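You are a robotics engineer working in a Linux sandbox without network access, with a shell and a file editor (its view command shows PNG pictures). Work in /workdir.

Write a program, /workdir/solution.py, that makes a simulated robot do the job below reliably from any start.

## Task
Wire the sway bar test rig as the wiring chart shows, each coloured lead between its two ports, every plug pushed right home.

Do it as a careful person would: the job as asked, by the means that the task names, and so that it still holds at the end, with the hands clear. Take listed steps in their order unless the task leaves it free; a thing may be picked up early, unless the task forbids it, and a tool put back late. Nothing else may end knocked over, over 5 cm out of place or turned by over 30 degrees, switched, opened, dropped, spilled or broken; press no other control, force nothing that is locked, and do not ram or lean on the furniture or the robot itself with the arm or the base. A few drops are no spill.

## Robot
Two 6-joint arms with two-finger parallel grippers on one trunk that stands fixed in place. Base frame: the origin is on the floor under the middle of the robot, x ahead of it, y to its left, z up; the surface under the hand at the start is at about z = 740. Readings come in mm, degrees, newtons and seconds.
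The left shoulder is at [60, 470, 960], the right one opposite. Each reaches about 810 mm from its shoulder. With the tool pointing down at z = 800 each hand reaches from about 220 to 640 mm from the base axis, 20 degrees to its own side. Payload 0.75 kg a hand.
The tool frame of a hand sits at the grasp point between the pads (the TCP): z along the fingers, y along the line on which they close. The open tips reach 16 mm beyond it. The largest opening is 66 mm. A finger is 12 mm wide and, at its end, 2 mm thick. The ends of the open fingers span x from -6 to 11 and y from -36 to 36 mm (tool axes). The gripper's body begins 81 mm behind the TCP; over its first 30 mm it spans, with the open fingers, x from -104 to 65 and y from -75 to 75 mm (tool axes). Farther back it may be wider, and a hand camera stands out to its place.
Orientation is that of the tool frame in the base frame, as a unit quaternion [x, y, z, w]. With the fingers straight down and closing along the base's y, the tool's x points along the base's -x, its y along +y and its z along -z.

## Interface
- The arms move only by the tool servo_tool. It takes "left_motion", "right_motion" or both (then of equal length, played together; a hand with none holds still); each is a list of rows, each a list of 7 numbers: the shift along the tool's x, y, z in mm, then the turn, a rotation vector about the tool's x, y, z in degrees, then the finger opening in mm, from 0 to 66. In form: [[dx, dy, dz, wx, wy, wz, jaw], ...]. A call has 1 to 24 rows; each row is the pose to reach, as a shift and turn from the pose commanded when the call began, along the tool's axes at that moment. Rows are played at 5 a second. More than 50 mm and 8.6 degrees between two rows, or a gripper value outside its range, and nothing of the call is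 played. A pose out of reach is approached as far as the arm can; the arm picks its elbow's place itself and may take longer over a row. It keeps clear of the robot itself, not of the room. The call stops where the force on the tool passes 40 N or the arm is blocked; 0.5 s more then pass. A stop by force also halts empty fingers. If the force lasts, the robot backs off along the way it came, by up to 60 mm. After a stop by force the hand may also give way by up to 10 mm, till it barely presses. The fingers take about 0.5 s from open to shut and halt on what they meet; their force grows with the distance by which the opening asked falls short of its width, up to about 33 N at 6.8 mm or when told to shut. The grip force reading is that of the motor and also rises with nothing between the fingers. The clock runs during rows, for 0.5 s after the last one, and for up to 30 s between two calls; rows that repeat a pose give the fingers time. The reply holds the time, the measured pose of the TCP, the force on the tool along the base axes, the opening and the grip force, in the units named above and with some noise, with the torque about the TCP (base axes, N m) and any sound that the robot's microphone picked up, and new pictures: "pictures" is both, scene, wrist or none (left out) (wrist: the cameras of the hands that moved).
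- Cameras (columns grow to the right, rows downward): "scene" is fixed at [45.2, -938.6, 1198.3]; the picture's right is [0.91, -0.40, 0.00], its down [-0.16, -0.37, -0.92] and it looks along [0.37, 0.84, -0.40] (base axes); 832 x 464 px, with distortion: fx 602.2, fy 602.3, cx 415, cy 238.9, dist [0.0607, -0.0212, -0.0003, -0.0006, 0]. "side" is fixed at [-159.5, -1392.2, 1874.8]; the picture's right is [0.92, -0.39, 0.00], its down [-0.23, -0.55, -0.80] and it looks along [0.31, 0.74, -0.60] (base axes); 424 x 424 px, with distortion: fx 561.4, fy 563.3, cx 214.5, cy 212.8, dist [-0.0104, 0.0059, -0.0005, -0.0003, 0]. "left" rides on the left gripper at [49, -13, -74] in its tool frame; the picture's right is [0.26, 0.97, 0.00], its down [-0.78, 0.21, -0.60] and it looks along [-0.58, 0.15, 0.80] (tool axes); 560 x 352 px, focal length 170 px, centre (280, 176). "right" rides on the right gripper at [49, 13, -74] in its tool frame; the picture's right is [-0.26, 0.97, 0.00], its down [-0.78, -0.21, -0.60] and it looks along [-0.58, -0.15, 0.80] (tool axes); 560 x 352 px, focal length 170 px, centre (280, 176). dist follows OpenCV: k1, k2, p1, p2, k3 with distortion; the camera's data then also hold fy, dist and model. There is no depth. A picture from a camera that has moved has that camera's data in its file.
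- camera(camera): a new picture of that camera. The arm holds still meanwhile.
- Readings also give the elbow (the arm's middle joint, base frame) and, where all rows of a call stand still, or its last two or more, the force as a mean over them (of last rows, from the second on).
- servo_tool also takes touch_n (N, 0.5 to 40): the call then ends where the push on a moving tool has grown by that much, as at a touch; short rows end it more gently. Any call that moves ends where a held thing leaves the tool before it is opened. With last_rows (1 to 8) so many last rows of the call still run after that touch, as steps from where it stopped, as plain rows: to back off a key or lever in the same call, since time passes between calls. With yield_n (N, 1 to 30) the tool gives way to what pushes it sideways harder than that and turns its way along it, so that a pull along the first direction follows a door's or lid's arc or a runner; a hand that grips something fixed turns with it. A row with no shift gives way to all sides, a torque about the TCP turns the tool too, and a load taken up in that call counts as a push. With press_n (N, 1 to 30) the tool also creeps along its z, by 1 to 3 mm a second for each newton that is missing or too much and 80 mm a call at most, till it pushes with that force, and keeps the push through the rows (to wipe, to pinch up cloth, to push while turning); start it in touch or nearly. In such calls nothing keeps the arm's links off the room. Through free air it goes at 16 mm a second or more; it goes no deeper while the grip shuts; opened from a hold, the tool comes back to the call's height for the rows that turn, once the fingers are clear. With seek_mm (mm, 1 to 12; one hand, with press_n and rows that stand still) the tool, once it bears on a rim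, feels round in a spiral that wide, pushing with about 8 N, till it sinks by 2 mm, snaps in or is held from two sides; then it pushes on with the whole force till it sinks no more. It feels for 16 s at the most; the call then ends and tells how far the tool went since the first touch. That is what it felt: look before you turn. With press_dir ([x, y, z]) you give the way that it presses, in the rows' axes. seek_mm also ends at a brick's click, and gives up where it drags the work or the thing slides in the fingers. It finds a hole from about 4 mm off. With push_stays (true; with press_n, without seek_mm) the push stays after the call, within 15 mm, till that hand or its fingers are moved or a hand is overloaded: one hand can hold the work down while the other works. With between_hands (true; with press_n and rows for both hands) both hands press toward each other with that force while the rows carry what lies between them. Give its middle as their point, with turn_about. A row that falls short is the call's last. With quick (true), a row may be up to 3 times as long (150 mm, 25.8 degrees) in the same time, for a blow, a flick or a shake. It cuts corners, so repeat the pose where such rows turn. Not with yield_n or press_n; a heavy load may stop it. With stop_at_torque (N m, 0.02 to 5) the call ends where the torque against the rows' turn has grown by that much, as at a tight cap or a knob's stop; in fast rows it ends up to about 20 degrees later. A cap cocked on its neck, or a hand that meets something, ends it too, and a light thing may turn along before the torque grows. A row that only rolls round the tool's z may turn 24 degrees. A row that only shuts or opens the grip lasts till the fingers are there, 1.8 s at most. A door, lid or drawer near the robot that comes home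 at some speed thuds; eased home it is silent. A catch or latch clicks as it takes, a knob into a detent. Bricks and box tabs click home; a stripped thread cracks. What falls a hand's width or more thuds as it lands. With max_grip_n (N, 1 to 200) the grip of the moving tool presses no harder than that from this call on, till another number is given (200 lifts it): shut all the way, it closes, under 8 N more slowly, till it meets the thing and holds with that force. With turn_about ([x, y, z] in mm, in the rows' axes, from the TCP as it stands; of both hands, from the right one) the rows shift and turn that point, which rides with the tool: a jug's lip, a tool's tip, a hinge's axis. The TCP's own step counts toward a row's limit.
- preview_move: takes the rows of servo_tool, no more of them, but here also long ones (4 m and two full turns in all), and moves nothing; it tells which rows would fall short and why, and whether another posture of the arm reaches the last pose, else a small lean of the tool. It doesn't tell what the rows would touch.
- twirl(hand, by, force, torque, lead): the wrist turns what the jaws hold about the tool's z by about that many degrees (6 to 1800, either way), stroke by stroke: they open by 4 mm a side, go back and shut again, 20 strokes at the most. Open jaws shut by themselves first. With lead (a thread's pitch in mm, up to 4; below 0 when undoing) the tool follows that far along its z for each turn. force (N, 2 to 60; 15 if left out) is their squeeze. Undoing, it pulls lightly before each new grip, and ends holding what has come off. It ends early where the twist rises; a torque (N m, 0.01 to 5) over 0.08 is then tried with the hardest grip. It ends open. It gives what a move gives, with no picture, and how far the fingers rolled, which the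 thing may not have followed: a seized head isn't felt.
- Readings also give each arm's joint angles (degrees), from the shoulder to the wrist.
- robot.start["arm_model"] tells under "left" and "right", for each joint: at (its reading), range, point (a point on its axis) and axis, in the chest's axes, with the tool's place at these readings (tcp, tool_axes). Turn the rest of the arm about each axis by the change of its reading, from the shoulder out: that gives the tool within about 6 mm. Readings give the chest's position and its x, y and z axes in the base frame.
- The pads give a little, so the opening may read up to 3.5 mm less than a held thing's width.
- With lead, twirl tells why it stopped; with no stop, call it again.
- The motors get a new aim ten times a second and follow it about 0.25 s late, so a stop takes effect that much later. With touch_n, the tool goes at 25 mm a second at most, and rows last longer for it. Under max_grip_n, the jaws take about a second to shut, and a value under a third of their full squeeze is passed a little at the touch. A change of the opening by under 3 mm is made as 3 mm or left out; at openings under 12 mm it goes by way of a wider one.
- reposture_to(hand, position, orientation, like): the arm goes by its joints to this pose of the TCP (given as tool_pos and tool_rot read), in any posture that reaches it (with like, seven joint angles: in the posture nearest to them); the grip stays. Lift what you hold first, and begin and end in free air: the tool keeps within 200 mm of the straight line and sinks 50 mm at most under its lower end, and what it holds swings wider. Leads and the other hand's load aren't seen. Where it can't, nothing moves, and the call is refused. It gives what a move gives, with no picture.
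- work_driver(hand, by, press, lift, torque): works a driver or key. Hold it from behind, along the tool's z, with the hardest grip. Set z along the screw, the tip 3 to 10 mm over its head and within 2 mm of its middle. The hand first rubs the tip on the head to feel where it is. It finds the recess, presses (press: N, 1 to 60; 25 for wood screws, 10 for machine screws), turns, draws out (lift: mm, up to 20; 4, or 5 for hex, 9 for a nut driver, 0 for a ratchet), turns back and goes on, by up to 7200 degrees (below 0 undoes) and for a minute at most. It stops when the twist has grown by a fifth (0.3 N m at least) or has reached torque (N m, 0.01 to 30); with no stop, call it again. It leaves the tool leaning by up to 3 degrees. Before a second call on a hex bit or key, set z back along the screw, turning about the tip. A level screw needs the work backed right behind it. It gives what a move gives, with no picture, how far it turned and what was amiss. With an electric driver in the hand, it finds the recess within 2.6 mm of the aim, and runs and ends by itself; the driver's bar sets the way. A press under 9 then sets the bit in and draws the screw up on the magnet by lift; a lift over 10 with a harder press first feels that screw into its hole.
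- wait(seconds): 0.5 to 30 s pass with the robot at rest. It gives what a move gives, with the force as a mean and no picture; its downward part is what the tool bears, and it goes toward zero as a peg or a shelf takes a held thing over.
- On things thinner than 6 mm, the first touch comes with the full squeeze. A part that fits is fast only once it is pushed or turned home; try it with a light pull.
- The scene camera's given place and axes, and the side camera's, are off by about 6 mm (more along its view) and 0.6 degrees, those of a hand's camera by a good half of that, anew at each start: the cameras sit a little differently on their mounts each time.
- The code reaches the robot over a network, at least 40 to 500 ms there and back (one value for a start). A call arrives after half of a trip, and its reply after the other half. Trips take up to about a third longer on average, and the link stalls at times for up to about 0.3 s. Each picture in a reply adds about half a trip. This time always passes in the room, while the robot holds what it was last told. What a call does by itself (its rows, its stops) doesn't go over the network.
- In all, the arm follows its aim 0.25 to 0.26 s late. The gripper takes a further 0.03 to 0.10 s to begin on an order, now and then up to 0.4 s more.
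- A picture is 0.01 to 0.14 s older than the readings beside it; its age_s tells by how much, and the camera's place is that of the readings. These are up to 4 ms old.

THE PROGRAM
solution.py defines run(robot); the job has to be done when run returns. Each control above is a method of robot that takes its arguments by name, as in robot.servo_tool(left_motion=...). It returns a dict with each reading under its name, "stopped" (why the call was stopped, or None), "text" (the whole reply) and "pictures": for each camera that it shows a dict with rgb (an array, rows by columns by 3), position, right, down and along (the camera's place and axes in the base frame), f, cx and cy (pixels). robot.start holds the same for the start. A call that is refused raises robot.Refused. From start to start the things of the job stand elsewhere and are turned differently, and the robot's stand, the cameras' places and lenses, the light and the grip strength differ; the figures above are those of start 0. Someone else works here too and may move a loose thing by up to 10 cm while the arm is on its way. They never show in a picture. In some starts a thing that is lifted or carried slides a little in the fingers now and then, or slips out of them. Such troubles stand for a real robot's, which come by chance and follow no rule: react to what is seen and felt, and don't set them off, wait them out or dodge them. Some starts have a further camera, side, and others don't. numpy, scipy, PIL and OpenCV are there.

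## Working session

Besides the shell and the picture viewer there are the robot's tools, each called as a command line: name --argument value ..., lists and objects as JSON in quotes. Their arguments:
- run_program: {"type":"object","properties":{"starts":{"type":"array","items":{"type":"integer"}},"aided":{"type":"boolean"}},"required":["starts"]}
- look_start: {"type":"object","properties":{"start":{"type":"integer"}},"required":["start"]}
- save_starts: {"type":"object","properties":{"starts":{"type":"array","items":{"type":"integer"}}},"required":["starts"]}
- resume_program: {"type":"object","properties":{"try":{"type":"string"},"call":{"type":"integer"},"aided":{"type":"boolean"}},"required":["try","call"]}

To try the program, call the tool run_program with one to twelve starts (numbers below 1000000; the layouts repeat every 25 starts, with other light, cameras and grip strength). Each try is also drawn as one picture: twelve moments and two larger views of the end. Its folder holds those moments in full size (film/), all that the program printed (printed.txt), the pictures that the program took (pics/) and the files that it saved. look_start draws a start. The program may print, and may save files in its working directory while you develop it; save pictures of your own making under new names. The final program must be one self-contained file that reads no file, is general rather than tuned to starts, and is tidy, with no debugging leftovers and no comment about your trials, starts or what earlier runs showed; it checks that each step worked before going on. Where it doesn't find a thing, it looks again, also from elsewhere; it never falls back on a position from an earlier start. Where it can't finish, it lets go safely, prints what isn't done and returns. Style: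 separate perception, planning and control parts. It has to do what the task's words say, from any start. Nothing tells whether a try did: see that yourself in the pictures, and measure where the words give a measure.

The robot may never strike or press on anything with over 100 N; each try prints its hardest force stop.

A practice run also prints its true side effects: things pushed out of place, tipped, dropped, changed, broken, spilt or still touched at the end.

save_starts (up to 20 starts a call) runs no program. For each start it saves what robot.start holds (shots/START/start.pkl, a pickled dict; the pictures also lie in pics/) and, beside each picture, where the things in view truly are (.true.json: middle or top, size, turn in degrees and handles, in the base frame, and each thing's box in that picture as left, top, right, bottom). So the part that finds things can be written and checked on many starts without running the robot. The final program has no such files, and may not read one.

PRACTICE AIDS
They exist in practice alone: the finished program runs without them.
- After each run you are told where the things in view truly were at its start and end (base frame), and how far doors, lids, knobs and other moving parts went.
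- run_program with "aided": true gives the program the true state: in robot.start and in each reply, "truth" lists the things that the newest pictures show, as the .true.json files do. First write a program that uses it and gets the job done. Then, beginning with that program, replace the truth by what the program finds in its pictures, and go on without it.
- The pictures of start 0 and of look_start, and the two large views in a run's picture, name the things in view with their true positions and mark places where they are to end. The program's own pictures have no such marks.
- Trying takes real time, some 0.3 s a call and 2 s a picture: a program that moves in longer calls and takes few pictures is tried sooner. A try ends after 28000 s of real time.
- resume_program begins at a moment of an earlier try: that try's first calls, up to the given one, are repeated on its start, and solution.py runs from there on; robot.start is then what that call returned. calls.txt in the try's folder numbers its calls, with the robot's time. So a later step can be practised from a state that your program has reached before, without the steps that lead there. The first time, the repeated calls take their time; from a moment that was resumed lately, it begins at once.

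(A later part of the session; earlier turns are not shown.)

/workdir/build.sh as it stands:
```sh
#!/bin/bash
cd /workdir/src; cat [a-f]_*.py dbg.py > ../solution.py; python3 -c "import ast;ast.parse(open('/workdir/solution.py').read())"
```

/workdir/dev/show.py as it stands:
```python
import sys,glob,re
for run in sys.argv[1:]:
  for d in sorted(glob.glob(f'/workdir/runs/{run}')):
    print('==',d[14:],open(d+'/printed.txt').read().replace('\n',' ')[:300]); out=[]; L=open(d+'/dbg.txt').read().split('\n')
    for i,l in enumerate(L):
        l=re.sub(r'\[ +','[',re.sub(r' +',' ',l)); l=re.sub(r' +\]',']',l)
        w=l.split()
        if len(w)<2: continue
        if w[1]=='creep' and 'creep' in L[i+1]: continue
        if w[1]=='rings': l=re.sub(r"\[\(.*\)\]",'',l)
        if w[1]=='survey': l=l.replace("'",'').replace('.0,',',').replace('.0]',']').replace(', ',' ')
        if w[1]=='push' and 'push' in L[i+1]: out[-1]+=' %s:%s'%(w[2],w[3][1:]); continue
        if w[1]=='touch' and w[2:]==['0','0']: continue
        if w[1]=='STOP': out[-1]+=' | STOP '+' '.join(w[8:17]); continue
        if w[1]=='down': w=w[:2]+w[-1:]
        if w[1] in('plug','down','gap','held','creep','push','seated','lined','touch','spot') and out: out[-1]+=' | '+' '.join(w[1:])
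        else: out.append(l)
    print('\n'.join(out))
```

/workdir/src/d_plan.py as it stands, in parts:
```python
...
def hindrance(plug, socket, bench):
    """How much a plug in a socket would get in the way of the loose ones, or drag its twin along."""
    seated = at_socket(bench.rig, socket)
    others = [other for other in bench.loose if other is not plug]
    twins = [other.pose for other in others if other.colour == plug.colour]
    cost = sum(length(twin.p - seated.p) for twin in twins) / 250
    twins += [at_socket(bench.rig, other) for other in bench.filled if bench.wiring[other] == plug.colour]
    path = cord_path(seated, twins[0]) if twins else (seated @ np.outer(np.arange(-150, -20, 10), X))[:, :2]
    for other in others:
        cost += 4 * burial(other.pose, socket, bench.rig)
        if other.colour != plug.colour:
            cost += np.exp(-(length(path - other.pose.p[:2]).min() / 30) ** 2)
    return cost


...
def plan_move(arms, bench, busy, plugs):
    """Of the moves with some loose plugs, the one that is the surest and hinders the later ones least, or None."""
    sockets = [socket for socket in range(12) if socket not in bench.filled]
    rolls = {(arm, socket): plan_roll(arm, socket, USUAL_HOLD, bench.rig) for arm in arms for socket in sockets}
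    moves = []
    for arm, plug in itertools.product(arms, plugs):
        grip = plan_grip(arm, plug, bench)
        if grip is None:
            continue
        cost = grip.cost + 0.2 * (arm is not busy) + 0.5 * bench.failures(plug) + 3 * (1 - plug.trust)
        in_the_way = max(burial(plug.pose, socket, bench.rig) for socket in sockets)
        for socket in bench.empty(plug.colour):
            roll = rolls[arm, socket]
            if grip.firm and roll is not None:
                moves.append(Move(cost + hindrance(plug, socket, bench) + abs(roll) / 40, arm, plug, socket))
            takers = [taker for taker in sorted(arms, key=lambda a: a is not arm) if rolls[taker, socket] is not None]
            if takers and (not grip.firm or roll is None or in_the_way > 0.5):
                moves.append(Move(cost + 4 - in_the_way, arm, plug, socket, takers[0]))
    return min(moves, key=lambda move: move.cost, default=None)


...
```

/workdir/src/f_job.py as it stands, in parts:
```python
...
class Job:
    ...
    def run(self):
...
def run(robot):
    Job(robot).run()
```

```bash
cd /workdir && sed -i 's/cost += 4 \* burial(other.pose/cost += 7 * burial(other.pose/; s/Move(cost + 4 - in_the_way/Move(cost + 3.6 - in_the_way/' src/d_plan.py && ./build.sh && cd dev && python3 t4.py | tail -4; nproc
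```

```text
012_start7 12
l red[494, 72]>2 0.4 | r blue[467, -397]>11 1.0 | r green[505, -329]>10 0.8 | r black[449, -167]>7 1.6 | r white[461, -100]>3 1.8 | r green[486, -276]>5L 3.0 | spot [ 400.72 -266.    748.85] 0.1s | r blue[482, -450]>9 1.1 | l red[497, 128]>0L 3.2 | spot [380.72 167.55 748.85] 0.1s | l yellow[499, 281]>1 1.4 | l yellow[504, 225]>6L 3.4 | spot [390.72   0.   748.85] 0.1s | l red[381, 168]>0 0.0 | r yellow[391, 0]>6 0.2 | r black[439, -224]>4L 3.8 | spot [ 370.72 -223.71  748.85] 0.1s | r white[445, -45]>8 1.0 | r black[371, -224]>4 0.2 | r green[401, -266]>5 0.0 2.4345011711120605
012_start9 12
l red[502, 79]>2 0.8 | r blue[453, -415]>11 1.1 | r green[445, -336]>10 0.9 | l yellow[424, 167]>1 2.8 | l red[478, 29]>0L 2.8 | spot [395.15  39.35 747.54] 0.2s | l white[501, -30]>3 2.1 | r black[494, -211]>4 1.4 | r black[496, -156]>7 0.4 | r white[486, -84]>8 0.9 | r green[419, -286]>5 0.4 | r blue[456, -471]>9 0.5 | l yellow[459, 185]>6L 3.3 | spot [375.15 -20.   747.54] 0.1s | l red[395, 39]>0 0.0 | r yellow[375, -20]>6 0.2 1.9339706897735596
2
```

run_program --starts '[0,2,4,7,9,11]'

```text
start 0: the program ran to its end; ended at 2613 s after 1682 calls; force stops 4, the hardest at 52 N; side effects: none; picture: runs/014_start0/film.png
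truly, at the start (base frame, mm): red test lead middle [307.0, 10.0, 743.0]; red plug middle [414.0, 90.0, 747.0], turned -65.0 degrees; red plug middle [437.0, 38.0, 747.0], turned -65.0 degrees; yellow test lead middle [324.0, 208.0, 743.0]; yellow plug middle [450.0, 249.0, 747.0], turned -84.0 degrees; yellow plug middle [456.0, 193.0, 747.0], turned -84.0 degrees; black test lead middle [353.0, -103.0, 744.0]; black plug middle [489.0, -122.0, 747.0], turned -109.0 degrees; black plug middle [460.0, -171.0, 747.0], turned -108.0 degrees; white test lead middle [291.0, -89.0, 744.0]; white plug middle [405.0, -30.0, 747.0], turned -72.0 degrees; white plug middle [426.0, -79.0, 747.0], turned -83.0 degrees; blue test lead middle [406.0, -517.0, 743.0]; blue plug middle [511.0, -435.0, 747.0], turned -64.0 degrees; blue plug middle [535.0, -486.0, 747.0], turned -64.0 degrees; green test lead middle [364.0, -349.0, 743.0]
truly, at the end (base frame, mm): red test lead middle [408.0, 131.0, 767.0]; red plug middle [528.0, 75.0, 776.0], turned -109.0 degrees; red plug middle [528.0, 200.0, 776.0], turned -90.0 degrees; yellow test lead middle [444.0, -20.0, 759.0]; yellow plug middle [525.0, -140.0, 776.0], turned 89.0 degrees; yellow plug middle [528.0, 155.0, 776.0], turned -90.0 degrees; black test lead middle [491.0, -127.0, 768.0]; black plug middle [528.0, -15.0, 776.0], turned -89.0 degrees; black plug middle [528.0, -185.0, 776.0], turned -90.0 degrees; white test lead middle [495.0, -121.0, 772.0]; white plug middle [527.0, 30.0, 776.0], turned -89.0 degrees; white plug middle [527.0, -230.0, 776.0], turned -90.0 degrees; blue test lead middle [413.0, -335.0, 758.0]; blue plug middle [528.0, -400.0, 776.0], turned -90.0 degrees; blue plug middle [527.0,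 -275.0, 776.0], turned -90.0 degrees; green test lead middle [503.0, -171.0, 780.0]
home [0, 1, 2, 3, 4, 5, 7, 8, 9, 10, 11] filled [6]
calls 1683 clock 2612.8 real 4197 setbacks 4

start 2: the program ran to its end; ended at 822 s after 505 calls; force stops 0; side effects: none; picture: runs/014_start2/film.png
truly, at the start (base frame, mm): red test lead middle [320.0, 57.0, 744.0]; red plug middle [443.0, 119.0, 747.0], turned -74.0 degrees; red plug middle [447.0, 66.0, 747.0], turned -73.0 degrees; yellow test lead middle [333.0, 138.0, 743.0]; yellow plug middle [434.0, 223.0, 747.0], turned -61.0 degrees; yellow plug middle [462.0, 175.0, 747.0], turned -61.0 degrees; black test lead middle [345.0, -65.0, 744.0]; black plug middle [464.0, -121.0, 747.0], turned -127.0 degrees; black plug middle [432.0, -166.0, 747.0], turned -128.0 degrees; white test lead middle [295.0, -9.0, 744.0]; white plug middle [417.0, 11.0, 747.0], turned -94.0 degrees; white plug middle [431.0, -22.0, 747.0], turned -88.0 degrees; blue test lead middle [347.0, -435.0, 743.0]; blue plug middle [477.0, -410.0, 747.0], turned -91.0 degrees; blue plug middle [476.0, -466.0, 747.0], turned -91.0 degrees; green test lead middle [384.0, -318.0, 743.0]
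truly, at the end (base frame, mm): red test lead middle [425.0, 86.0, 758.0]; red plug middle [528.0, 200.0, 776.0], turned -90.0 degrees; red plug middle [528.0, 75.0, 776.0], turned -90.0 degrees; yellow test lead middle [443.0, 6.0, 771.0]; yellow plug middle [526.0, -140.0, 776.0], turned -90.0 degrees; yellow plug middle [528.0, 155.0, 776.0], turned -89.0 degrees; black test lead middle [413.0, -121.0, 756.0]; black plug middle [528.0, -15.0, 776.0], turned -90.0 degrees; black plug middle [527.0, -185.0, 776.0], turned -90.0 degrees; white test lead middle [418.0, -93.0, 758.0]; white plug middle [527.0, 30.0, 776.0], turned -90.0 degrees; white plug middle [528.0, -230.0, 776.0], turned -90.0 degrees; blue test lead middle [413.0, -337.0, 758.0]; blue plug middle [528.0, -400.0, 776.0], turned -90.0 degrees; blue plug middle [528.0, -275.0, 776.0], turned -90.0 degrees; green test lead middle [430.0, -193.0, 759.0]
home [0, 1, 2, 3, 4, 5, 6, 7, 8, 9, 10, 11] filled []
calls 506 clock 821.5 real 1008 setbacks 0

start 4: the program ran to its end; ended at 2527 s after 1408 calls; force stops 1, the hardest at 44 N; side effects: none; picture: runs/014_start4/film.png
truly, at the start (base frame, mm): red test lead middle [287.0, 100.0, 743.0]; red plug middle [424.0, 114.0, 747.0], turned -94.0 degrees; red plug middle [409.0, 71.0, 747.0], turned -89.0 degrees; yellow test lead middle [282.0, 197.0, 743.0]; yellow plug middle [408.0, 238.0, 747.0], turned -84.0 degrees; yellow plug middle [414.0, 182.0, 747.0], turned -84.0 degrees; black test lead middle [347.0, -104.0, 743.0]; black plug middle [477.0, -132.0, 747.0], turned -114.0 degrees; black plug middle [454.0, -183.0, 747.0], turned -114.0 degrees; white test lead middle [296.0, 22.0, 743.0]; white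 plug middle [426.0, -4.0, 747.0], turned -112.0 degrees; white plug middle [405.0, -52.0, 747.0], turned -116.0 degrees; blue test lead middle [318.0, -409.0, 743.0]; blue plug middle [449.0, -388.0, 747.0], turned -93.0 degrees; blue plug middle [446.0, -444.0, 747.0], turned -93.0 degrees; green test lead middle [305.0, -286.0, 743.0]
truly, at the end (base frame, mm): red test lead middle [401.0, 138.0, 758.0]; red plug middle [528.0, 200.0, 776.0], turned -90.0 degrees; red plug middle [528.0, 75.0, 776.0], turned -90.0 degrees; yellow test lead middle [432.0, 35.0, 765.0]; yellow plug middle [504.0, -112.0, 747.0], turned -133.0 degrees; yellow plug middle [528.0, 155.0, 776.0], turned -89.0 degrees; black test lead middle [407.0, -105.0, 753.0]; black plug middle [528.0, -15.0, 776.0], turned -89.0 degrees; black plug middle [528.0, -185.0, 776.0], turned -90.0 degrees; white test lead middle [417.0, -100.0, 758.0]; white plug middle [527.0, 30.0, 776.0], turned -90.0 degrees; white plug middle [527.0, -230.0, 776.0], turned -90.0 degrees; blue test lead middle [414.0, -333.0, 758.0]; blue plug middle [528.0, -400.0, 776.0], turned -90.0 degrees; blue plug middle [528.0, -275.0, 776.0], turned -90.0 degrees; green test lead middle [483.0, -168.0, 778.0]
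home [0, 1, 2, 3, 4, 5, 7, 8, 9, 10, 11] filled [6]
calls 1409 clock 2526.9 real 2279 setbacks 6

start 7: the program ran to its end; ended at 937 s after 636 calls; force stops 3, the hardest at 48 N; side effects: none; picture: runs/014_start7/film.png
truly, at the start (base frame, mm): red test lead middle [364.0, 108.0, 743.0]; red plug middle [495.0, 131.0, 747.0], turned -92.0 degrees; red plug middle [493.0, 75.0, 747.0], turned -92.0 degrees; yellow test lead middle [369.0, 245.0, 743.0]; yellow plug middle [496.0, 284.0, 747.0], turned -85.0 degrees; yellow plug middle [501.0, 229.0, 747.0], turned -85.0 degrees; black test lead middle [319.0, -170.0, 758.0]; black plug middle [449.0, -164.0, 747.0], turned -175.0 degrees; black plug middle [438.0, -221.0, 747.0], turned -63.0 degrees; white test lead middle [329.0, -106.0, 743.0]; white plug middle [443.0, -41.0, 747.0], turned -74.0 degrees; white plug middle [462.0, -94.0, 747.0], turned -76.0 degrees; blue test lead middle [351.0, -456.0, 743.0]; blue plug middle [467.0, -393.0, 747.0], turned -74.0 degrees; blue plug middle [483.0, -447.0, 747.0], turned -74.0 degrees; green test lead middle [373.0, -343.0, 743.0]
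truly, at the end (base frame, mm): red test lead middle [401.0, 135.0, 758.0]; red plug middle [528.0, 200.0, 776.0], turned -90.0 degrees; red plug middle [528.0, 75.0, 776.0], turned -90.0 degrees; yellow test lead middle [455.0, -8.0, 768.0]; yellow plug middle [528.0, 155.0, 776.0], turned -89.0 degrees; yellow plug middle [527.0, -140.0, 776.0], turned 80.0 degrees; black test lead middle [488.0, -166.0, 777.0]; black plug middle [527.0, -185.0, 776.0], turned 89.0 degrees; black plug middle [527.0, -15.0, 776.0], turned 87.0 degrees; white test lead middle [449.0, -101.0, 755.0]; white plug middle [527.0, -230.0, 776.0], turned -90.0 degrees; white plug middle [528.0, 30.0, 776.0], turned -89.0 degrees; blue test lead middle [413.0, -341.0, 758.0]; blue plug middle [528.0, -400.0, 776.0], turned -90.0 degrees; blue plug middle [528.0, -275.0, 776.0], turned -90.0 degrees; green test lead middle [430.0, -213.0, 758.0]
home [0, 1, 2, 3, 4, 5, 6, 7, 8, 9, 10, 11] filled []
calls 637 clock 936.6 real 1347 setbacks 1

start 9: the program ran to its end; ended at 2344 s after 987 calls; force stops 0; side effects: none; picture: runs/014_start9/film.png
truly, at the start (base frame, mm): red test lead middle [376.0, 113.0, 743.0]; red plug middle [505.0, 83.0, 747.0], turned -115.0 degrees; red plug middle [481.0, 32.0, 747.0], turned -117.0 degrees; yellow test lead middle [320.0, 209.0, 743.0]; yellow plug middle [461.0, 188.0, 747.0], turned -107.0 degrees; yellow plug middle [428.0, 168.0, 747.0], turned -92.0 degrees; black test lead middle [371.0, -179.0, 743.0]; black plug middle [501.0, -153.0, 747.0], turned -91.0 degrees; black plug middle [500.0, -209.0, 747.0], turned -91.0 degrees; white test lead middle [372.0, -19.0, 743.0]; white plug middle [505.0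, -26.0, 747.0], turned -105.0 degrees; white plug middle [490.0, -80.0, 747.0], turned -106.0 degrees; blue test lead middle [336.0, -452.0, 744.0]; blue plug middle [463.0, -411.0, 747.0], turned -83.0 degrees; blue plug middle [467.0, -467.0, 747.0], turned -87.0 degrees; green test lead middle [329.0, -372.0, 743.0]
truly, at the end (base frame, mm): red test lead middle [414.0, 143.0, 757.0]; red plug middle [528.0, 75.0, 776.0], turned -90.0 degrees; red plug middle [528.0, 200.0, 776.0], turned -90.0 degrees; yellow test lead middle [444.0, 8.0, 768.0]; yellow plug middle [528.0, -140.0, 776.0], turned -90.0 degrees; yellow plug middle [528.0, 155.0, 776.0], turned -89.0 degrees; black test lead middle [362.0, -199.0, 749.0]; black plug middle [408.0, -114.0, 747.0], turned -78.0 degrees; black plug middle [528.0, -185.0, 776.0], turned -90.0 degrees; white test lead middle [398.0, -150.0, 751.0]; white plug middle [504.0, -25.0, 747.0], turned -62.0 degrees; white plug middle [528.0, -230.0, 776.0], turned -90.0 degrees; blue test lead middle [413.0, -337.0, 758.0]; blue plug middle [527.0, -400.0, 776.0], turned -90.0 degrees; blue plug middle [528.0, -275.0, 776.0], turned -89.0 degrees; green test lead middle [425.0, -200.0, 761.0]
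home [0, 1, 2, 5, 6, 7, 8, 9, 10, 11] filled []
calls 988 clock 2343.6 real 2657 setbacks 0

start 11: the program ran to its end; ended at 1249 s after 729 calls; force stops 0; side effects: none; picture: runs/014_start11/film.png
truly, at the start (base frame, mm): red test lead middle [378.0, 42.0, 744.0]; red plug middle [502.0, 81.0, 747.0], turned -87.0 degrees; red plug middle [505.0, 25.0, 747.0], turned -87.0 degrees; yellow test lead middle [298.0, 105.0, 743.0]; yellow plug middle [428.0, 131.0, 747.0], turned -90.0 degrees; yellow plug middle [428.0, 75.0, 747.0], turned -90.0 degrees; black test lead middle [324.0, -92.0, 743.0]; black plug middle [446.0, -144.0, 747.0], turned -125.0 degrees; black plug middle [414.0, -190.0, 747.0], turned -125.0 degrees; white test lead middle [284.0, 20.0, 743.0]; white plug middle [417.0, 19.0, 747.0], turned -102.0 degrees; white plug middle [405.0, -36.0, 747.0], turned -102.0 degrees; blue test lead middle [403.0, -484.0, 743.0]; blue plug middle [508.0, -403.0, 747.0], turned -65.0 degrees; blue plug middle [532.0, -453.0, 747.0], turned -65.0 degrees; green test lead middle [310.0, -310.0, 743.0]
truly, at the end (base frame, mm): red test lead middle [411.0, 70.0, 770.0]; red plug middle [426.0, -99.0, 752.0], turned -24.0 degrees; red plug middle [527.0, 200.0, 776.0], turned -90.0 degrees; yellow test lead middle [430.0, 13.0, 758.0]; yellow plug middle [528.0, 155.0, 776.0], turned -90.0 degrees; yellow plug middle [528.0, -140.0, 776.0], turned -90.0 degrees; black test lead middle [407.0, -109.0, 754.0]; black plug middle [528.0, -15.0, 776.0], turned -89.0 degrees; black plug middle [527.0, -185.0, 776.0], turned -90.0 degrees; white test lead middle [488.0, -136.0, 776.0]; white plug middle [528.0, -230.0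, 776.0], turned -90.0 degrees; white plug middle [528.0, 30.0, 776.0], turned -90.0 degrees; blue test lead middle [413.0, -336.0, 758.0]; blue plug middle [528.0, -400.0, 776.0], turned -90.0 degrees; blue plug middle [527.0, -275.0, 776.0], turned -90.0 degrees; green test lead middle [485.0, -169.0, 772.0]
home [0, 1, 3, 4, 5, 6, 7, 8, 9, 10, 11] filled []
calls 730 clock 1249.0 real 1829 setbacks 4
```

```bash
cd /workdir && python3 dev/show.py 014_start2 | cut -c1-330; python3 dev/show.py 014_start7 | cut -c1-420
```

```text
== 014_start2 home [0, 1, 2, 3, 4, 5, 6, 7, 8, 9, 10, 11] filled [] calls 506 clock 821.5 real 1008 setbacks 0 
15 rings  {'left': 24, 'right': 34} [543.5 -102.9 775.1] -0.26
44 rings  {'left': 70, 'right': 70} [541.7 -103. 774.9] -0.32
44 rings  {'left': 72, 'right': 70} [541.6 -103. 774.7] -0.32
68 survey [(red [450 64] 16 0.92) (green [507 -268] 10 0.91) (green [518 -323] 9 0.9) (red [447 117] 15 0.9) (white [418 8] -5 0.88) (white [430 -25] 1 0.88) (blue [477 -412] -3 0.85) (blue [476 -468] -3 0.84) (black [465 -123] -38 0.81) (black [433 -167] -40 0.81) (yellow [466 173] 28 0.79) (yellow [439 222] 29 0.63)]
70 MOVE left red [449.5 64.5] 2 None 0.57 | plug [449.2 63.8 746.7] 16.84 moved [-0.5 -0.6] 0.95 grip [-4. 1.4] 26 0.00 | down 0.84 | gap 12.80 | lined [-6.7 -0.9 0.3] | creep 3 [0.4 0.4 -1.6] 5:0.3 8:3. 10:8.9 10:14.2 | push 12 [17.2 0.3 -0.6] SNAP | seated 2 red 13.61 0.88 179.24
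100 MOVE right green [518.1 -322.8] 10 None 0.46 | plug [516.9 -323.2 746.7] 10.85 moved [-1.3 -0.2] 0.95 grip [-4. 1.4] 26 0.00 | down 1.21 | gap 13.00 | lined [-6.2 -0.7 0.1] | creep 3 [3.4 -0.1 0.4] 5:7.6 | push 10 [14.1 0.2 1.6] SNAP | seated 10 green 14.91 0.94 267.23
126 MOVE right blue [477.7 -412.] 11 None 0.38 | plug [476.5 -412.2 746.7] -1.62 moved [-1.2 -0.2] 0.95 grip [-4. 1.4] 26 0.00 | down 0.81 | gap 12.80 | lined [-6.1 1.4 0.] | lined [-7. 0.1 -1.] | creep 3 [3.1 0.2 -0.3] 5:5.1 8:10.2 | push 10 [15.5 0. 1.2] SNAP | seated 11 blue 15.29 0.94 261.70
157 MOVE right green [484. -275.7] 5 None 0.65 | plug [483. -275.7 746.7] 1.30 moved [-1. 0.1] 0.96 grip [-4. 1.4] 26 0.00 | down 0.60 | gap 13.00 | lined [-5. -1.2 -0.9] | lined [-4.9 -0.4 0.9] | creep -3 [-4.7 0.4 -0.9] 5:-0.4 8:5.7 10:10.8 | push 10 [15.4 0.2 1.2] SNAP | seated 5 green 14.78 0.91 164.57
186 MOVE right blue [476.7 -468.4] 9 None 0.03 | plug [475.9 -468.2 746.7] -0.93 moved [-0.8 0.2] 0.97 grip [-4. 0.3] 26 0.00 | down 0.43 | gap 12.80 | lined [-6.1 -0.3 -0.4] | creep 3 [0.3 2.2 0.3] 5:1.3 8:8.9 10:12.2 12:14.7 | push 14 [17.1 0.3 -0.2] SNAP | seated 9 blue 15.19 0.93 260.89
215 MOVE right black [434.2 -168.6] 7 None 0.68 | plug [433.6 -167.9 746.7] -38.79 moved [-0.9 0.1] 0.89 grip [-4. 1.4] 26 0.00 | down 0.59 | gap 12.80 | lined [-5.7 -0.3 0.] | creep 3 [2.9 0.2 0.5] 5:7.7 10:11.9 12:13.5 | push 14 [16.7 0.6 0.] SNAP | seated 7 black 14.81 0.88 265.62
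244 MOVE left white [449.9 9.5] 3 None 1.19 | plug [449.3 9.2 746.7] -1.37 moved [-0.6 -0.3] 0.94 grip [-4. 1.4] 26 0.00 | down 2.85 | gap 13.00 | lined [-5.8 0.7 -0.3] | creep 3 [1.2 -0.5 -0.2] 5:9.4 | push 10 [15.2 0.1 1.] SNAP | seated 3 white 5.80 0.74 186.35
271 REPLAN white [432.3 -36.1] 0.78 None
273 MOVE right white [447.3 -66.5] 8 None 0.32 | plug [446.3 -66.8 746.7] 6.68 moved [-1.1 -0.2] 0.94 grip [2. 1.4] 20 0.33 | down 0.95 | gap 13.00 | lined [-6.1 -0.5 -0.2] | creep 3 [1.6 0.5 -0.] 5:6.3 10:9.4 | push 12 [13.2 0.2 0.1] SNAP | seated 8 white 14.32 0.92 283.42
300 MOVE right black [511.6 -101.2] 4 None 0.75 | plug [513.4 -100.9 746.7] 11.53 moved [1.9 -0.1] 0.92 grip [-4. 1.4] 26 0.00 | down 0.86 | gap 12.80 | lined [-6.4 0.4 -0.] | creep 3 [2.1 0.1 -1.6] 5:3.9 8:6.5 10:9.8 12:11.3 14:12.4 14:14.5 | push 16 [18.6 0.4 -0.5] SNAP | seated 4 black 15.43 0.76 37.19
332 MOVE left red [474.9 144.6] 0 LAYOUT left 2.65 | plug [474.3 144. 746.7] 47.04 moved [-0.9 0.] 0.95 grip [-4. 1.4] 26 0.00 | down -0.33 | gap 13.00 | spot [371.6 154.6 747.7] 0.00
352 MOVE left yellow [466.1 172.3] 1 None 1.40 | plug [464.5 171.1 746.7] 28.98 moved [-1.9 -0.3] 0.93 grip [-4. 1.4] 26 0.00 | down 0.55 | gap 13.00 | lined [-6.7 -0.1 -1.4] | lined [-6. -0.1 0.4] | creep 3 [0.8 -1. -0.5] 5:5.4 8:9.9 10:11.9 12:13.2 14:14.9 14:17.2 | push 16 [20.1 0.3 -0.8] SNAP | seated 1 yellow 15.01 0.92 262
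387 MOVE left red [392.7 167.] 0 None 2.88 | plug [392.2 167. 746.7] 60.09 moved [-0.2 0.4] 0.95 grip [-4. 1.4] 26 0.00 | down 0.74 | gap 12.80 | lined [-6.2 -0.8 -0.8] | lined [-6.4 0.7 -0.5] | creep 3 [3.3 -0.2 1.1] 5:6.8 10:11.8 12:13.5 14:15.1 14:17.5 | push 16 [20.5 0.1 -1.6] SNAP | seated 0 red 15.68 0.92 248.13
421 MOVE left yellow [441. 222.8] 6 LAYOUT right 3.78 | plug [439.7 222.1 746.7] 20.87 moved [-1.4 -0.2] 0.94 grip [-4. 1.4] 26 0.00 | down 1.45 | gap 12.80 | spot [361.6 -10. 747.7] 0.00
442 MOVE right yellow [360.7 -14.5] 6 None 0.09 | plug [359.2 -10.4 746.7] -66.85 moved [-4.4 0.3] 0.82 grip [-4. 0.3] 26 0.00 | down 1.41 | gap 12.80 | lined [-4.8 -0.5 1.7] | lined [-5.3 -0.3 -1.1] | lined [-6.4 0.6 0.6] | creep 3 [1.3 0.9 -1.1] 5:1.7 8:5.4 10:7.7 10:8.5 12:9.5 14:11.1 | push 14 [13.4 0.5 -0.3] SNAP | seated 6
== 014_start7 home [0, 1, 2, 3, 4, 5, 6, 7, 8, 9, 10, 11] filled [] calls 637 clock 936.6 real 1347 setbacks 1 
15 rings  {'left': 30, 'right': 30} [539.9 -107.1 775.2] -0.60
44 rings  {'left': 66, 'right': 70} [540.7 -104.2 775.4] -0.38
44 rings  {'left': 69, 'right': 71} [540.8 -104.2 775.6] -0.38
68 survey [(red [497 127] -3 0.96) (red [495 71] -3 0.95) (yellow [499 280] 5 0.93) (yellow [503 225] 5 0.9) (green [486 -277] 17 0.88) (green [505 -330] 17 0.87) (blue [466 -397] 14 0.84) (blue [482 -451] 15 0.84) (black [449 -167] 1 0.83) (white [445 -46] 14 0.81) (white [464 -99] 12 0.81) (black [439 -224] -21 0.76)]
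70 MOVE left red [496.3 70.] 2 None 0.32 | plug [494.1 71. 747.6] -2.64 moved [-2.3 0.9] 0.95 grip [-4. 1.4] 26 0.00 | down 0.18 | gap 13.00 | lined [-7.8 -1.7 -0.4] | lined [-5.1 -0.7 0.2] | creep 3 [0.3 -0.5 -0.3] 5:4.8 8:9. 10:11.3 12:12.6 | push 14 [16.2 -0.6 0.1] SNAP | seated 2 red 13.82 0.89 178.06
104 MOVE right blue [466.8 -397.] 11 None 0.38 | plug [465.8 -396.9 747.6] 15.23 moved [-1. 0.3] 0.97 grip [-4. 0.3] 26 0.01 | down 0.03 | gap 13.00 | lined [-6.4 0.6 -1.5] | lined [-6.7 1.2 0.2] | lined [-6.1 0.7 -0.4] | creep 3 [1. -0.1 0.1] 5:4.6 8:9.4 10:11.4 12:12.9 | push 14 [16.8 0.1 0.3] SNAP | seated 11 blue 14.62 0.94 254.45
141 MOVE right green [505.3 -329.6] 10 None 0.43 | plug [503.9 -329.6 747.6] 18.51 moved [-1.3 0.4] 0.95 grip [-4. 1.4] 26 0.00 | down 0.84 | gap 13.00 | lined [-6.2 -0.9 0.2] | creep 1 [-0.6 -0. -0.4] 5:4. 8:10.8 | push 10 [15.1 -0.2 1.2] SNAP | seated 10 green 15.29 0.93 247.20
167 MOVE right black [449. -167.9] 7 None 1.47 | plug [448.3 -167.5 747.6] 0.88 moved [-0.7 0.4] 0.91 grip [-4. 1.4] 26 0.00 | down 0.48 | gap 13.00 | lined [-3.8 1.2 0.4] | lined [-6.9 -1.3 -0.4] | lined [-6.2 -0.8 0.1] | creep 3 [3.5 -0.1 1.2] 5:9.7 | push 10 [15.7 -0.3 1.7] SNAP | seated 7 black 15.89 0.83 239.14
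201 MOVE right white [463.2 -98.7] 3 None 1.09 | plug [462.4 -98.3 747.6] 13.19 moved [-0.7 0.6] 0.95 grip [-4. 1.4] 26 0.00 | down 1.38 | gap 13.00 | lined [-5.7 0.3 0.] | creep 3 [0.6 1.1 -0.5] 5:2.2 8:8.1 10:12.4 | push 12 [16.6 -0.4 -0.] SNAP | seated 3 white 12.40 0.86 207.36
229 MOVE right white [464.5 -49.2] 8 LAYOUT right 2.87 | plug [464. -49.2 747.6] -58.13 moved [-0.2 -0.5] 0.97 grip [-4. 0.] 26 0.00 | down 0.19 | gap 13.00 | spot [400.8 -49.2 748.6] 0.00
249 MOVE right black [468. -256.7] 4 None 1.22 | plug [471. -259. 747.6] -37.36 moved [3.8 -0.1] 0.91 grip [-4. 1.4] 26 0.02 | down 1.64 | gap 13.00 | lined [-5.2 0.8 -0.2] | creep 3 [2. -0.9 -0.5] 5:7.9 10:12.8 12:14.2 | push 14 [17.5 -0.3 0.2] SNAP | seated 4 black 14.61 0.70 53.36
277 MOVE right white [409.4 -69.] 8 None 0.58 | plug [409.7 -70.2 747.6] -64.80 moved [1.2 -0.3] 0.92 grip [-4. 1.4] 20 0.17 | down 0.91 | gap 13.00 | lined [-6.4 0.7 0.2] | creep -1 [-2.6 0.4 -0.3] 5:3.8 8:11.4 10:14. 12:15.4 14:16.6 14:18.5 16:19.8 18:21. 20:21.9 | push 22 [21.9 0. -2.2] | STOP the force on the tool passed its limit at 24:21.3 | push -6 [18.8 0.1 -1.2] | seated 8 white 9.41 0.96 334.82
310 PRESS 8 9.41 | down -0.01 | gap 13.00 10:12.1 | push 12 [15.2 -0.3 -0.7] SNAP | seated 8 white 12.24 0.92 301.78
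326 MOVE right green [468. -283.3] 5 None 0.03 | plug [466.9 -283.2 747.6] 8.89 moved [-1.1 0.3] 0.95 grip [-4. 1.4] 26 0.00 | down 0.72 | gap 13.00 | lined [-3.2 -2.3 2.5] | lined [-5.1 1. 0.6] | lined [-3.3 -0.6 0.2] | creep -1 [-2.5 -0. 1.2] 5:3.2 8:10.1 | push 10 [14.8 -0.4 0.7] SNAP | seated 5 green 13.17 0.88 183.69
359 MOVE right blue [482.3 -450.8] 9 None 0.03 | plug [481.3 -450.9 747.6] 14.69 moved [-1. 0.2] 0.94 grip [-4. 1.4] 26 0.01 | down 0.26 | gap 13.00 | lined [-9.2 -1.6 -1.7] | lined [-8. 0.2 -1.7] | lined [-7.2 1.6 -0.1] | creep -3 [-6.5 2.2 -1.1] 5:-1.5 8:4.3 | push 10 [8.8 -0.5 1.] SNAP | seated 9 blue 15.35 0.94 250.03
392 MOVE left red [498. 127.] 0 LAYOUT left 2.92 | plug [496.8 127.3 747.6] -3.36 moved [-1.3 0.3] 0.95 grip [-4. 1.4] 26 0.00 | down 0.36 | gap 13.00 | spot [390.8 157. 748.6] 0.00
412 MOVE left yellow [500.2 280.7] 1 None 1.03 | plug [498.3 280.3 747.6] 4.62 moved [-2. -0.2] 0.94 grip [-4. 1.4] 26 0.00 | down 0.12 | gap 13.00 | lined [-5.7 0. 0.3] | creep 3 [3.2 -0.2 0.7] 5:8.1 10:10.5 12:12. | push 14 [16.3 -0.4 0.1] SNAP | seated 1 yellow 13.34 0.91 290.88
440 REPLAN red [403.5 174.7] 0.93 2.23
442 MOVE left red [414.7 172.4] 0 None 2.28 | plug [414.7 173.4 747.6] 43.84 moved [0.7 0.7] 0.90 grip [-4. 5.4] 26 1.65 | down 1.78 | gap 14.00
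449 SETBACK the red plug was not gripped well
454 MOVE left yellow [486.1 241.1] 6 LAYOUT right 3.67 | plug [485.4 240.5 747.6] 38.98 moved [-0.9 -0.] 0.94 grip [-4. 1.4] 26 0.00 | down 0.17 | gap 13.00 | spot [410.8 -20. 748.6] 0.00
475 MOVE right yellow [399.6 -11.3] 6 None 1.78 | plug [398. -8.1 747.6] -46.28 moved [-3.4 1.] 0.68 grip [5. 4.3] 20 1.18 | down -4.70 | gap 13.00 | lined [-4.4 0.7 0.3] | creep -1 [-4.4 1.7 -1.4] 5:-3.1 8:-0. 10:6.1 10:8.8 | push 12 [10.2 -0.3 -4.] SNAP | seated 6 yellow 12.72 0.92 305.97
503 MOVE left red [419. 177.1] 0 None 1.72 | plug [418.7 176.9 747.6] 57.56 moved [-0.3 0.1] 0.95 grip [-10. 1.4] 26 1.18 | down 0.34 | gap 13.00 | lined [-6.7 -0.1 -1.6] | lined [-6. -0.3 0.] | creep 3 [1.5 -0.7 -0.3] 5:6. 8:10.7 10:12.5 12:13.6 14:15.5 | push 14 [19.3 -0.3 0.] SNAP | seated 0 red 14.94 0.93 263.15 | seated 0 red 14.36 0.93 261.82 | seated 1 yellow 14.97 0.92 254.39 | seated 2 red 13.77 0.89 181.57 
560 PRESS 7 12.25 | down -0.05 | gap 13.00 10:12.8 12:13.2 14:13.9 14:15. 16:16.3 18:17.4 20:19.9 22:21.3 24:23.3 | push 27 [26.4 -0.2 -3.] | STOP the force on the tool passed its limit at | push 30 [25.3 -0.3 -4.5] | seated 7 black 16.05 0.73 198.84
583 PRESS 7 16.00 | down -1.55 | gap 13.00 10:17.1 12:17.7 14:18.2 14:19. 16:20.2 18:21.5 20:25.3 22:27.7 24:30. | push 27 [31. -0.1 -4.4] | STOP the force on the tool passed its limit at | push 30 [29.3 -0. -5.8] | seated 7 black 17.81 0.78 175.90 | seated 11 blue 14.66 0.93 225.98 | seated 10 green 14.94 0.93 222.48 | seated 9 blue 14.67 0.93 236.91 | seated 8 white 11.96 0.89 220.37 | seated 7 black 17.05 0.79 182
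```

```bash
cd /workdir && cat > dev/brief.py <<'E'
import sys,subprocess,re
out=subprocess.run(['python3','/workdir/dev/show.py']+sys.argv[1:],capture_output=True,text=True).stdout.split('\n')
last=None; n=0
for l in out:
    w=l.split()
    if len(w)<2: continue
    if w[1]=='rings': continue
    l=re.sub(r'\| lined \[[^\]]*\] ','',l); l=re.sub(r'\| creep \S+ \[[^\]]*\]','|',l); l=re.sub(r'(plug \[[^\]]*) 7\d\d\.?\d?\]',r'\1]',l); l=l.replace(' None','').replace(' moved',' mv')
    if w[1]=='MOVE' and 'SNAP' in l and 'touch' not in l and 'STOP' not in l and l.count('seated')==1:
        m=re.search(r'push (\d+) \[(\S+)',l); s=re.search(r'seated (.*)',l); l=' '.join(w[:1]+[w[2][0]]+w[3:7])+' ok %sN d%s seen %s'%(m[1],m[2],' '.join(s[1].split()[2:]))
    if w[1]=='survey' and last=='survey': n+=1; continue
    if n: print('   (+%d surveys)'%n); n=0
    last=w[1]; print(l[:520])
if n: print('   (+%d surveys)'%n)
E
python3 dev/brief.py 014_start0 014_start4
```

```text
== 014_start0 home [0, 1, 2, 3, 4, 5, 7, 8, 9, 10, 11] filled [6] calls 1683 clock 2612.8 real 4197 setbacks 4 
68 survey [(yellow [456 197] 6 0.96) (yellow [450 252] 6 0.96) (red [415 93] 24 0.95) (red [438 42] 24 0.93) (green [500 -329] 17 0.88) (white [406 -27] 16 0.88) (green [481 -276] 18 0.88) (black [461 -165] -18 0.85) (blue [517 -431] 24 0.83) (blue [543 -481] 25 0.81) (white [428 -76] 5 0.8) (black [490 -116] -20 0.8)]
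70 l yellow [455.8 196.9] 1 ok 12N d15.3 seen 14.76 0.92 264.21
98 l red [437.2 42.3] 0 ok 16N d20.2 seen 15.63 0.92 255.17
133 l red [424.6 111.2] 2 ok 18N d19.3 seen 13.59 0.87 189.87
173 MOVE left white [405.7 -26.] 3 0.88 | plug [404.9 -26.7] 18.37 mv [-1. -0.4] 0.94 grip [-4. 1.4] 26 0.00 | down 3.58 | gap 12.90 | 5:-1.4 8:-1.3 | push 10 [-1.3 0.8 -3.4] | touch 0 -3 | 5:-1.3 8:-1. | push 10 [-0.7 0.3 -5.4] | touch 0 3 | 5:-0.7 8:1.9 | push 10 [3.2 1.4 -7.3] | touch 0 -6 | 5:3.2 8:3.9 | push 10 [4.4 0.6 -5.9] | touch 0 6 | 5:1.7 8:2. | push 10 [2.4 1. -2.4] | touch 3 0 | 5:2.3 8:2.5 | push 10 [3. 1.5 -5.2] | touch -3 0 | 5:3. 8:3.5 | push 10 [4. -0.3 -2.1]
288 SETBACK the pin did not find the socket | spot [411.8 71.2 748.5] 0.00
302 l white [422.6 74.5] 3 ok 14N d18.7 seen 11.40 0.78 232.75
337 r white [439.9 -86.9] 8 ok 10N d17.3 seen 13.89 0.91 270.43
368 r green [501.8 -328.9] 10 ok 12N d16.6 seen 15.45 0.93 243.79
400 r green [472.5 -280.8] 5 ok 12N d16.2 seen 13.29 0.90 187.14
428 r blue [518. -430.9] 11 ok 10N d16.1 seen 15.59 0.94 240.85
455 r blue [543. -480.9] 9 ok 14N d17. seen 14.66 0.94 256.96
484 r black [463.6 -168.4] 7 ok 12N d16.6 seen 16.54 0.83 226.30
512 MOVE right black [492.9 -116.2] 4 0.56 | plug [492.6 -115.7] -26.65 mv [-0.5 0.4] 0.87 grip [-4. 1.4] 26 0.01 | down 0.21 | gap 12.90 | 5:8.8 10:11. 12:12.1 14:12.9 14:16.2 | push 16 [19. 0.3 -0.2] SNAP | seated 4 black 21.98 0.11 0.00 | seated 4 black 21.27 0.45 2.59 | seated 4 black 20.64 0.73 44.95
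555 MOVE left yellow [475. 276.3] 6 LAYOUT right 3.68 | plug [473.7 273.9] 49.51 mv [-2.7 -0.6] 0.95 grip [-4. 1.4] 26 0.00 | down 0.59 | gap 12.90 | spot [391.8 10. 748.5] 0.00
576 MOVE right yellow [409. -5.8] 6 0.08 | plug [410.1 -6.5] -50.06 mv [1.2 0.3] 0.94 grip [-4. 0.3] 26 0.00 | down -0.25 | gap 12.90 | 5:-2.4 8:2.5 | push 10 [5.3 1. -2.1] | touch 0 -3 | 5:0.7 8:4.3 | push 10 [5.4 1.2 -2.6] | touch 0 3 | 5:1.1 8:1.2 | push 10 [3.2 0.6 -4.3] | touch 0 -6 | 5:-1. 8:5.3 10:8.2 10:11.2 12:13.5 14:14.7 14:16.5 16:18.7 | push 18 [20.2 1. 3.1] | STOP the force on the tool passed its limit at 20:17.3 | push -6 [17.3 0.1 3.4] | seated 6 yellow 12.08 0.91 332.43
652 PRESS 6 12.08 | down -0.04 | gap 12.90 10:13.3 12:14.2 14:15.2 14:16.8 16:18.8 18:20.4 20:22.9 22:23.4 | push 24 [23.7 1.4 -4.] | STOP the force on the tool passed its limit at | push 27 [22.4 -0.3 -4.5] | seated 6 yellow 12.24 0.92 335.14
674 PRESS 6 12.24 | down -2.31 | gap 12.90 10:14.2 12:15. 14:16.2 14:17.5 16:20.6 18:22.1 20:23.7 22:23.8 | push 24 [24. 0.9 -4.7] | STOP the arm was blocked; the commanded pose is now 27:23.7 -6:18.5 | push -9 [-6.9 17.3 -7.6]
694 SETBACK the plug would not go home | spot [401.8 -231. 748.5] 0.00
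708 MOVE right yellow [393.7 -229.2] 6 0.96 | plug [396.3 -230.7] -32.12 mv [2.9 0.2] 0.72 grip [-4. 1.4] 26 0.05 | down 1.81 | gap 13.30 | 5:6.2 10:11. 12:16.1 14:21. 14:21.2 16:21.3 18:21.5 20:21.5 22:21.6 24:21.9 27:22.1 30:22.4 | push -6 [4. 7.3 -7.2] | seated 6 yellow 26.55 0.00 35.96 | seated 6 yellow 25.73 0.00 27.17 | seated 6 yellow 27.01 0.01 44.62
776 survey [(yellow [459 -167] -83 0.52)]
779 MOVE right yellow [459.7 -166.5] 6 0.52 | plug [457.3 -168.] -87.04 mv [1.3 -2.5] 0.79 grip [-4. 1.4] 26 0.03 | down 0.46 | gap 12.90 | 5:5.7 8:11.4 10:13.3 12:14.7 14:15.8 14:17.8 16:19.6 18:20.8 20:22.8 22:23.2 24:23.7 | push 27 [23.8 0.8 -2.2] | STOP the force on the tool passed its limit at 30:22.6 | push -6 [19.3 -0.4 -2.5] | seated 6 yellow 10.70 0.83 336.93
816 PRESS 6 10.70 | down -0.06 | gap 12.90 10:12.3 12:14.1 14:15.5 14:17.1 16:19.5 18:21.3 20:23.8 22:24. | push 24 [24.2 1.1 -2.] | STOP the force on the tool passed its limit at | push 27 [23. -0.2 -2.3] | seated 6 yellow 13.97 0.83 291.13
838 PRESS 6 13.97 | down -0.46 | gap 12.90 10:15. 12:15.9 14:17.4 14:18.9 16:20.7 18:22.1 20:24.1 22:24.1 24:24.2 27:24.4 30:24.4 -6:22.7 -9:1.5 | push -12 [-23.1 19. -8.5]
860 SETBACK the plug would not go home | spot [411.8 -98. 748.5] 0.00
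874 MOVE right yellow [407.1 -111.4] 6 0.74 | plug [410.3 -113.6] -9.80 mv [3.5 -1.6] 0.72 grip [-4. 1.4] 20 0.14 | down 1.89 | gap 12.90 | 5:10.8 10:11.6 12:19.4 14:20.5 14:20.2 16:20.3 18:20.5 20:20.8 22:20.6 24:21.2 27:21.4 30:21.7 | push -6 [10.7 -0.7 -10.8] | seated 6 yellow 11.44 0.78 325.61
914 PRESS 6 11.44 | down 0.16 | gap 13.70 10:13.1 12:14.1 14:14.9 14:16.4 16:17.8 18:18.8 20:20.8 22:21.1 24:21.6 27:21.6 | push 30 [21.8 -0.1 -4.5] | seated 6 yellow 16.82 0.82 234.14
937 PRESS 6 16.00 | down 1.61 | gap 14.00
943 SETBACK the plug in the socket was not gripped well
967 survey []
   (+34 surveys)
== 014_start4 home [0, 1, 2, 3, 4, 5, 7, 8, 9, 10, 11] filled [6] calls 1409 clock 2526.9 real 2279 setbacks 6 
68 survey [(yellow [411 232] 6 0.94) (red [410 66] 0 0.93) (yellow [415 177] 5 0.92) (red [425 109] -6 0.91) (green [434 -277] -7 0.9) (green [428 -333] -8 0.9) (blue [445 -394] -6 0.89) (white [423 -9] -22 0.87) (blue [441 -450] -5 0.85) (black [451 -188] -26 0.84) (black [475 -138] -26 0.84) (white [404 -59] -27 0.82)]
70 l red [410.2 65.6] 2 ok 14N d16.2 seen 13.49 0.89 192.78
107 l yellow [415.9 176.2] 1 ok 14N d16.5 seen 13.63 0.92 289.31
144 l red [426.6 108.6] 0 ok 14N d18.6 seen 15.48 0.93 256.81
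174 l white [426. -10.] 3 ok 12N d16.3 seen 5.88 0.73 196.67
206 r white [404.4 -59.] 8 ok 12N d16.3 seen 12.53 0.91 317.12
238 r blue [444.7 -394.] 11 ok 12N d15.4 seen 15.16 0.94 271.72
274 r green [427.2 -333.1] 10 ok 12N d16.1 seen 15.09 0.94 270.37
306 r green [434.9 -276.9] 5 ok 12N d14.6 seen 14.43 0.91 183.16
337 r blue [443. -450.9] 9 ok 14N d17.4 seen 14.89 0.93 274.61
370 r black [452.9 -190.8] 7 ok 12N d16.2 seen 15.98 0.83 246.11
398 MOVE right black [476.2 -138.6] 4 0.48 | plug [475.7 -137.9] -31.89 mv [-0.8 0.4] 0.89 grip [-4. 1.4] 26 0.01 | down 1.42 | gap 12.90 | 5:8.7 10:13.1 | push 12 [16.4 -0.1 1.3] SNAP | seated 4 black 22.22 0.15 0.00 | seated 4 black 23.39 -0.02 0.00 | seated 4 black 21.62 0.73 30.49
438 MOVE left yellow [464.3 295.9] 6 LAYOUT right 3.67 | plug [463.2 294.9] 35.95 mv [-1.5 -0.2] 0.94 grip [-4. 1.4] 26 0.00 | down 0.91 | gap 12.90 | spot [398.5 10. 748.7] 0.00
459 MOVE right yellow [412.2 -0.2] 6 0.14 | plug [411.1 0.1] -54.96 mv [-0.8 -0.7] 0.98 grip [-4. 0.] 26 0.00 | down -0.92 | gap 12.90 | 5:-2. 8:-0.2 | push 10 [2.7 0. -0.9] | touch 0 -3 | 5:2.4 8:4.6 10:6.1 10:6.6 12:7.8 14:9.6 | push 14 [13.6 -0.1 1.] | STOP the force on the tool passed its limit at 16:10.6 | push -6 [8.3 0.3 0.1] | seated 6 yellow 7.61 0.95 449.28
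513 PRESS 6 7.61 | down 3.56 | gap 0.00
519 SETBACK the plug in the socket was not gripped well
522 PRESS 6 7.61 | down 1.05 | gap 0.00
528 SETBACK the plug in the socket was not gripped well
531 PRESS 6 7.61 | down -6.06 | gap 0.00
537 SETBACK the plug in the socket was not gripped well
540 PRESS 6 7.61 | down 0.44 | gap 0.00
546 SETBACK the plug in the socket was not gripped well
549 PRESS 6 7.61 | down -7.60 | gap 0.00
555 SETBACK the plug in the socket was not gripped well
558 PRESS 6 7.61 | down 0.85 | gap 0.00
564 SETBACK the plug in the socket was not gripped well
588 survey []
   (+39 surveys)
```

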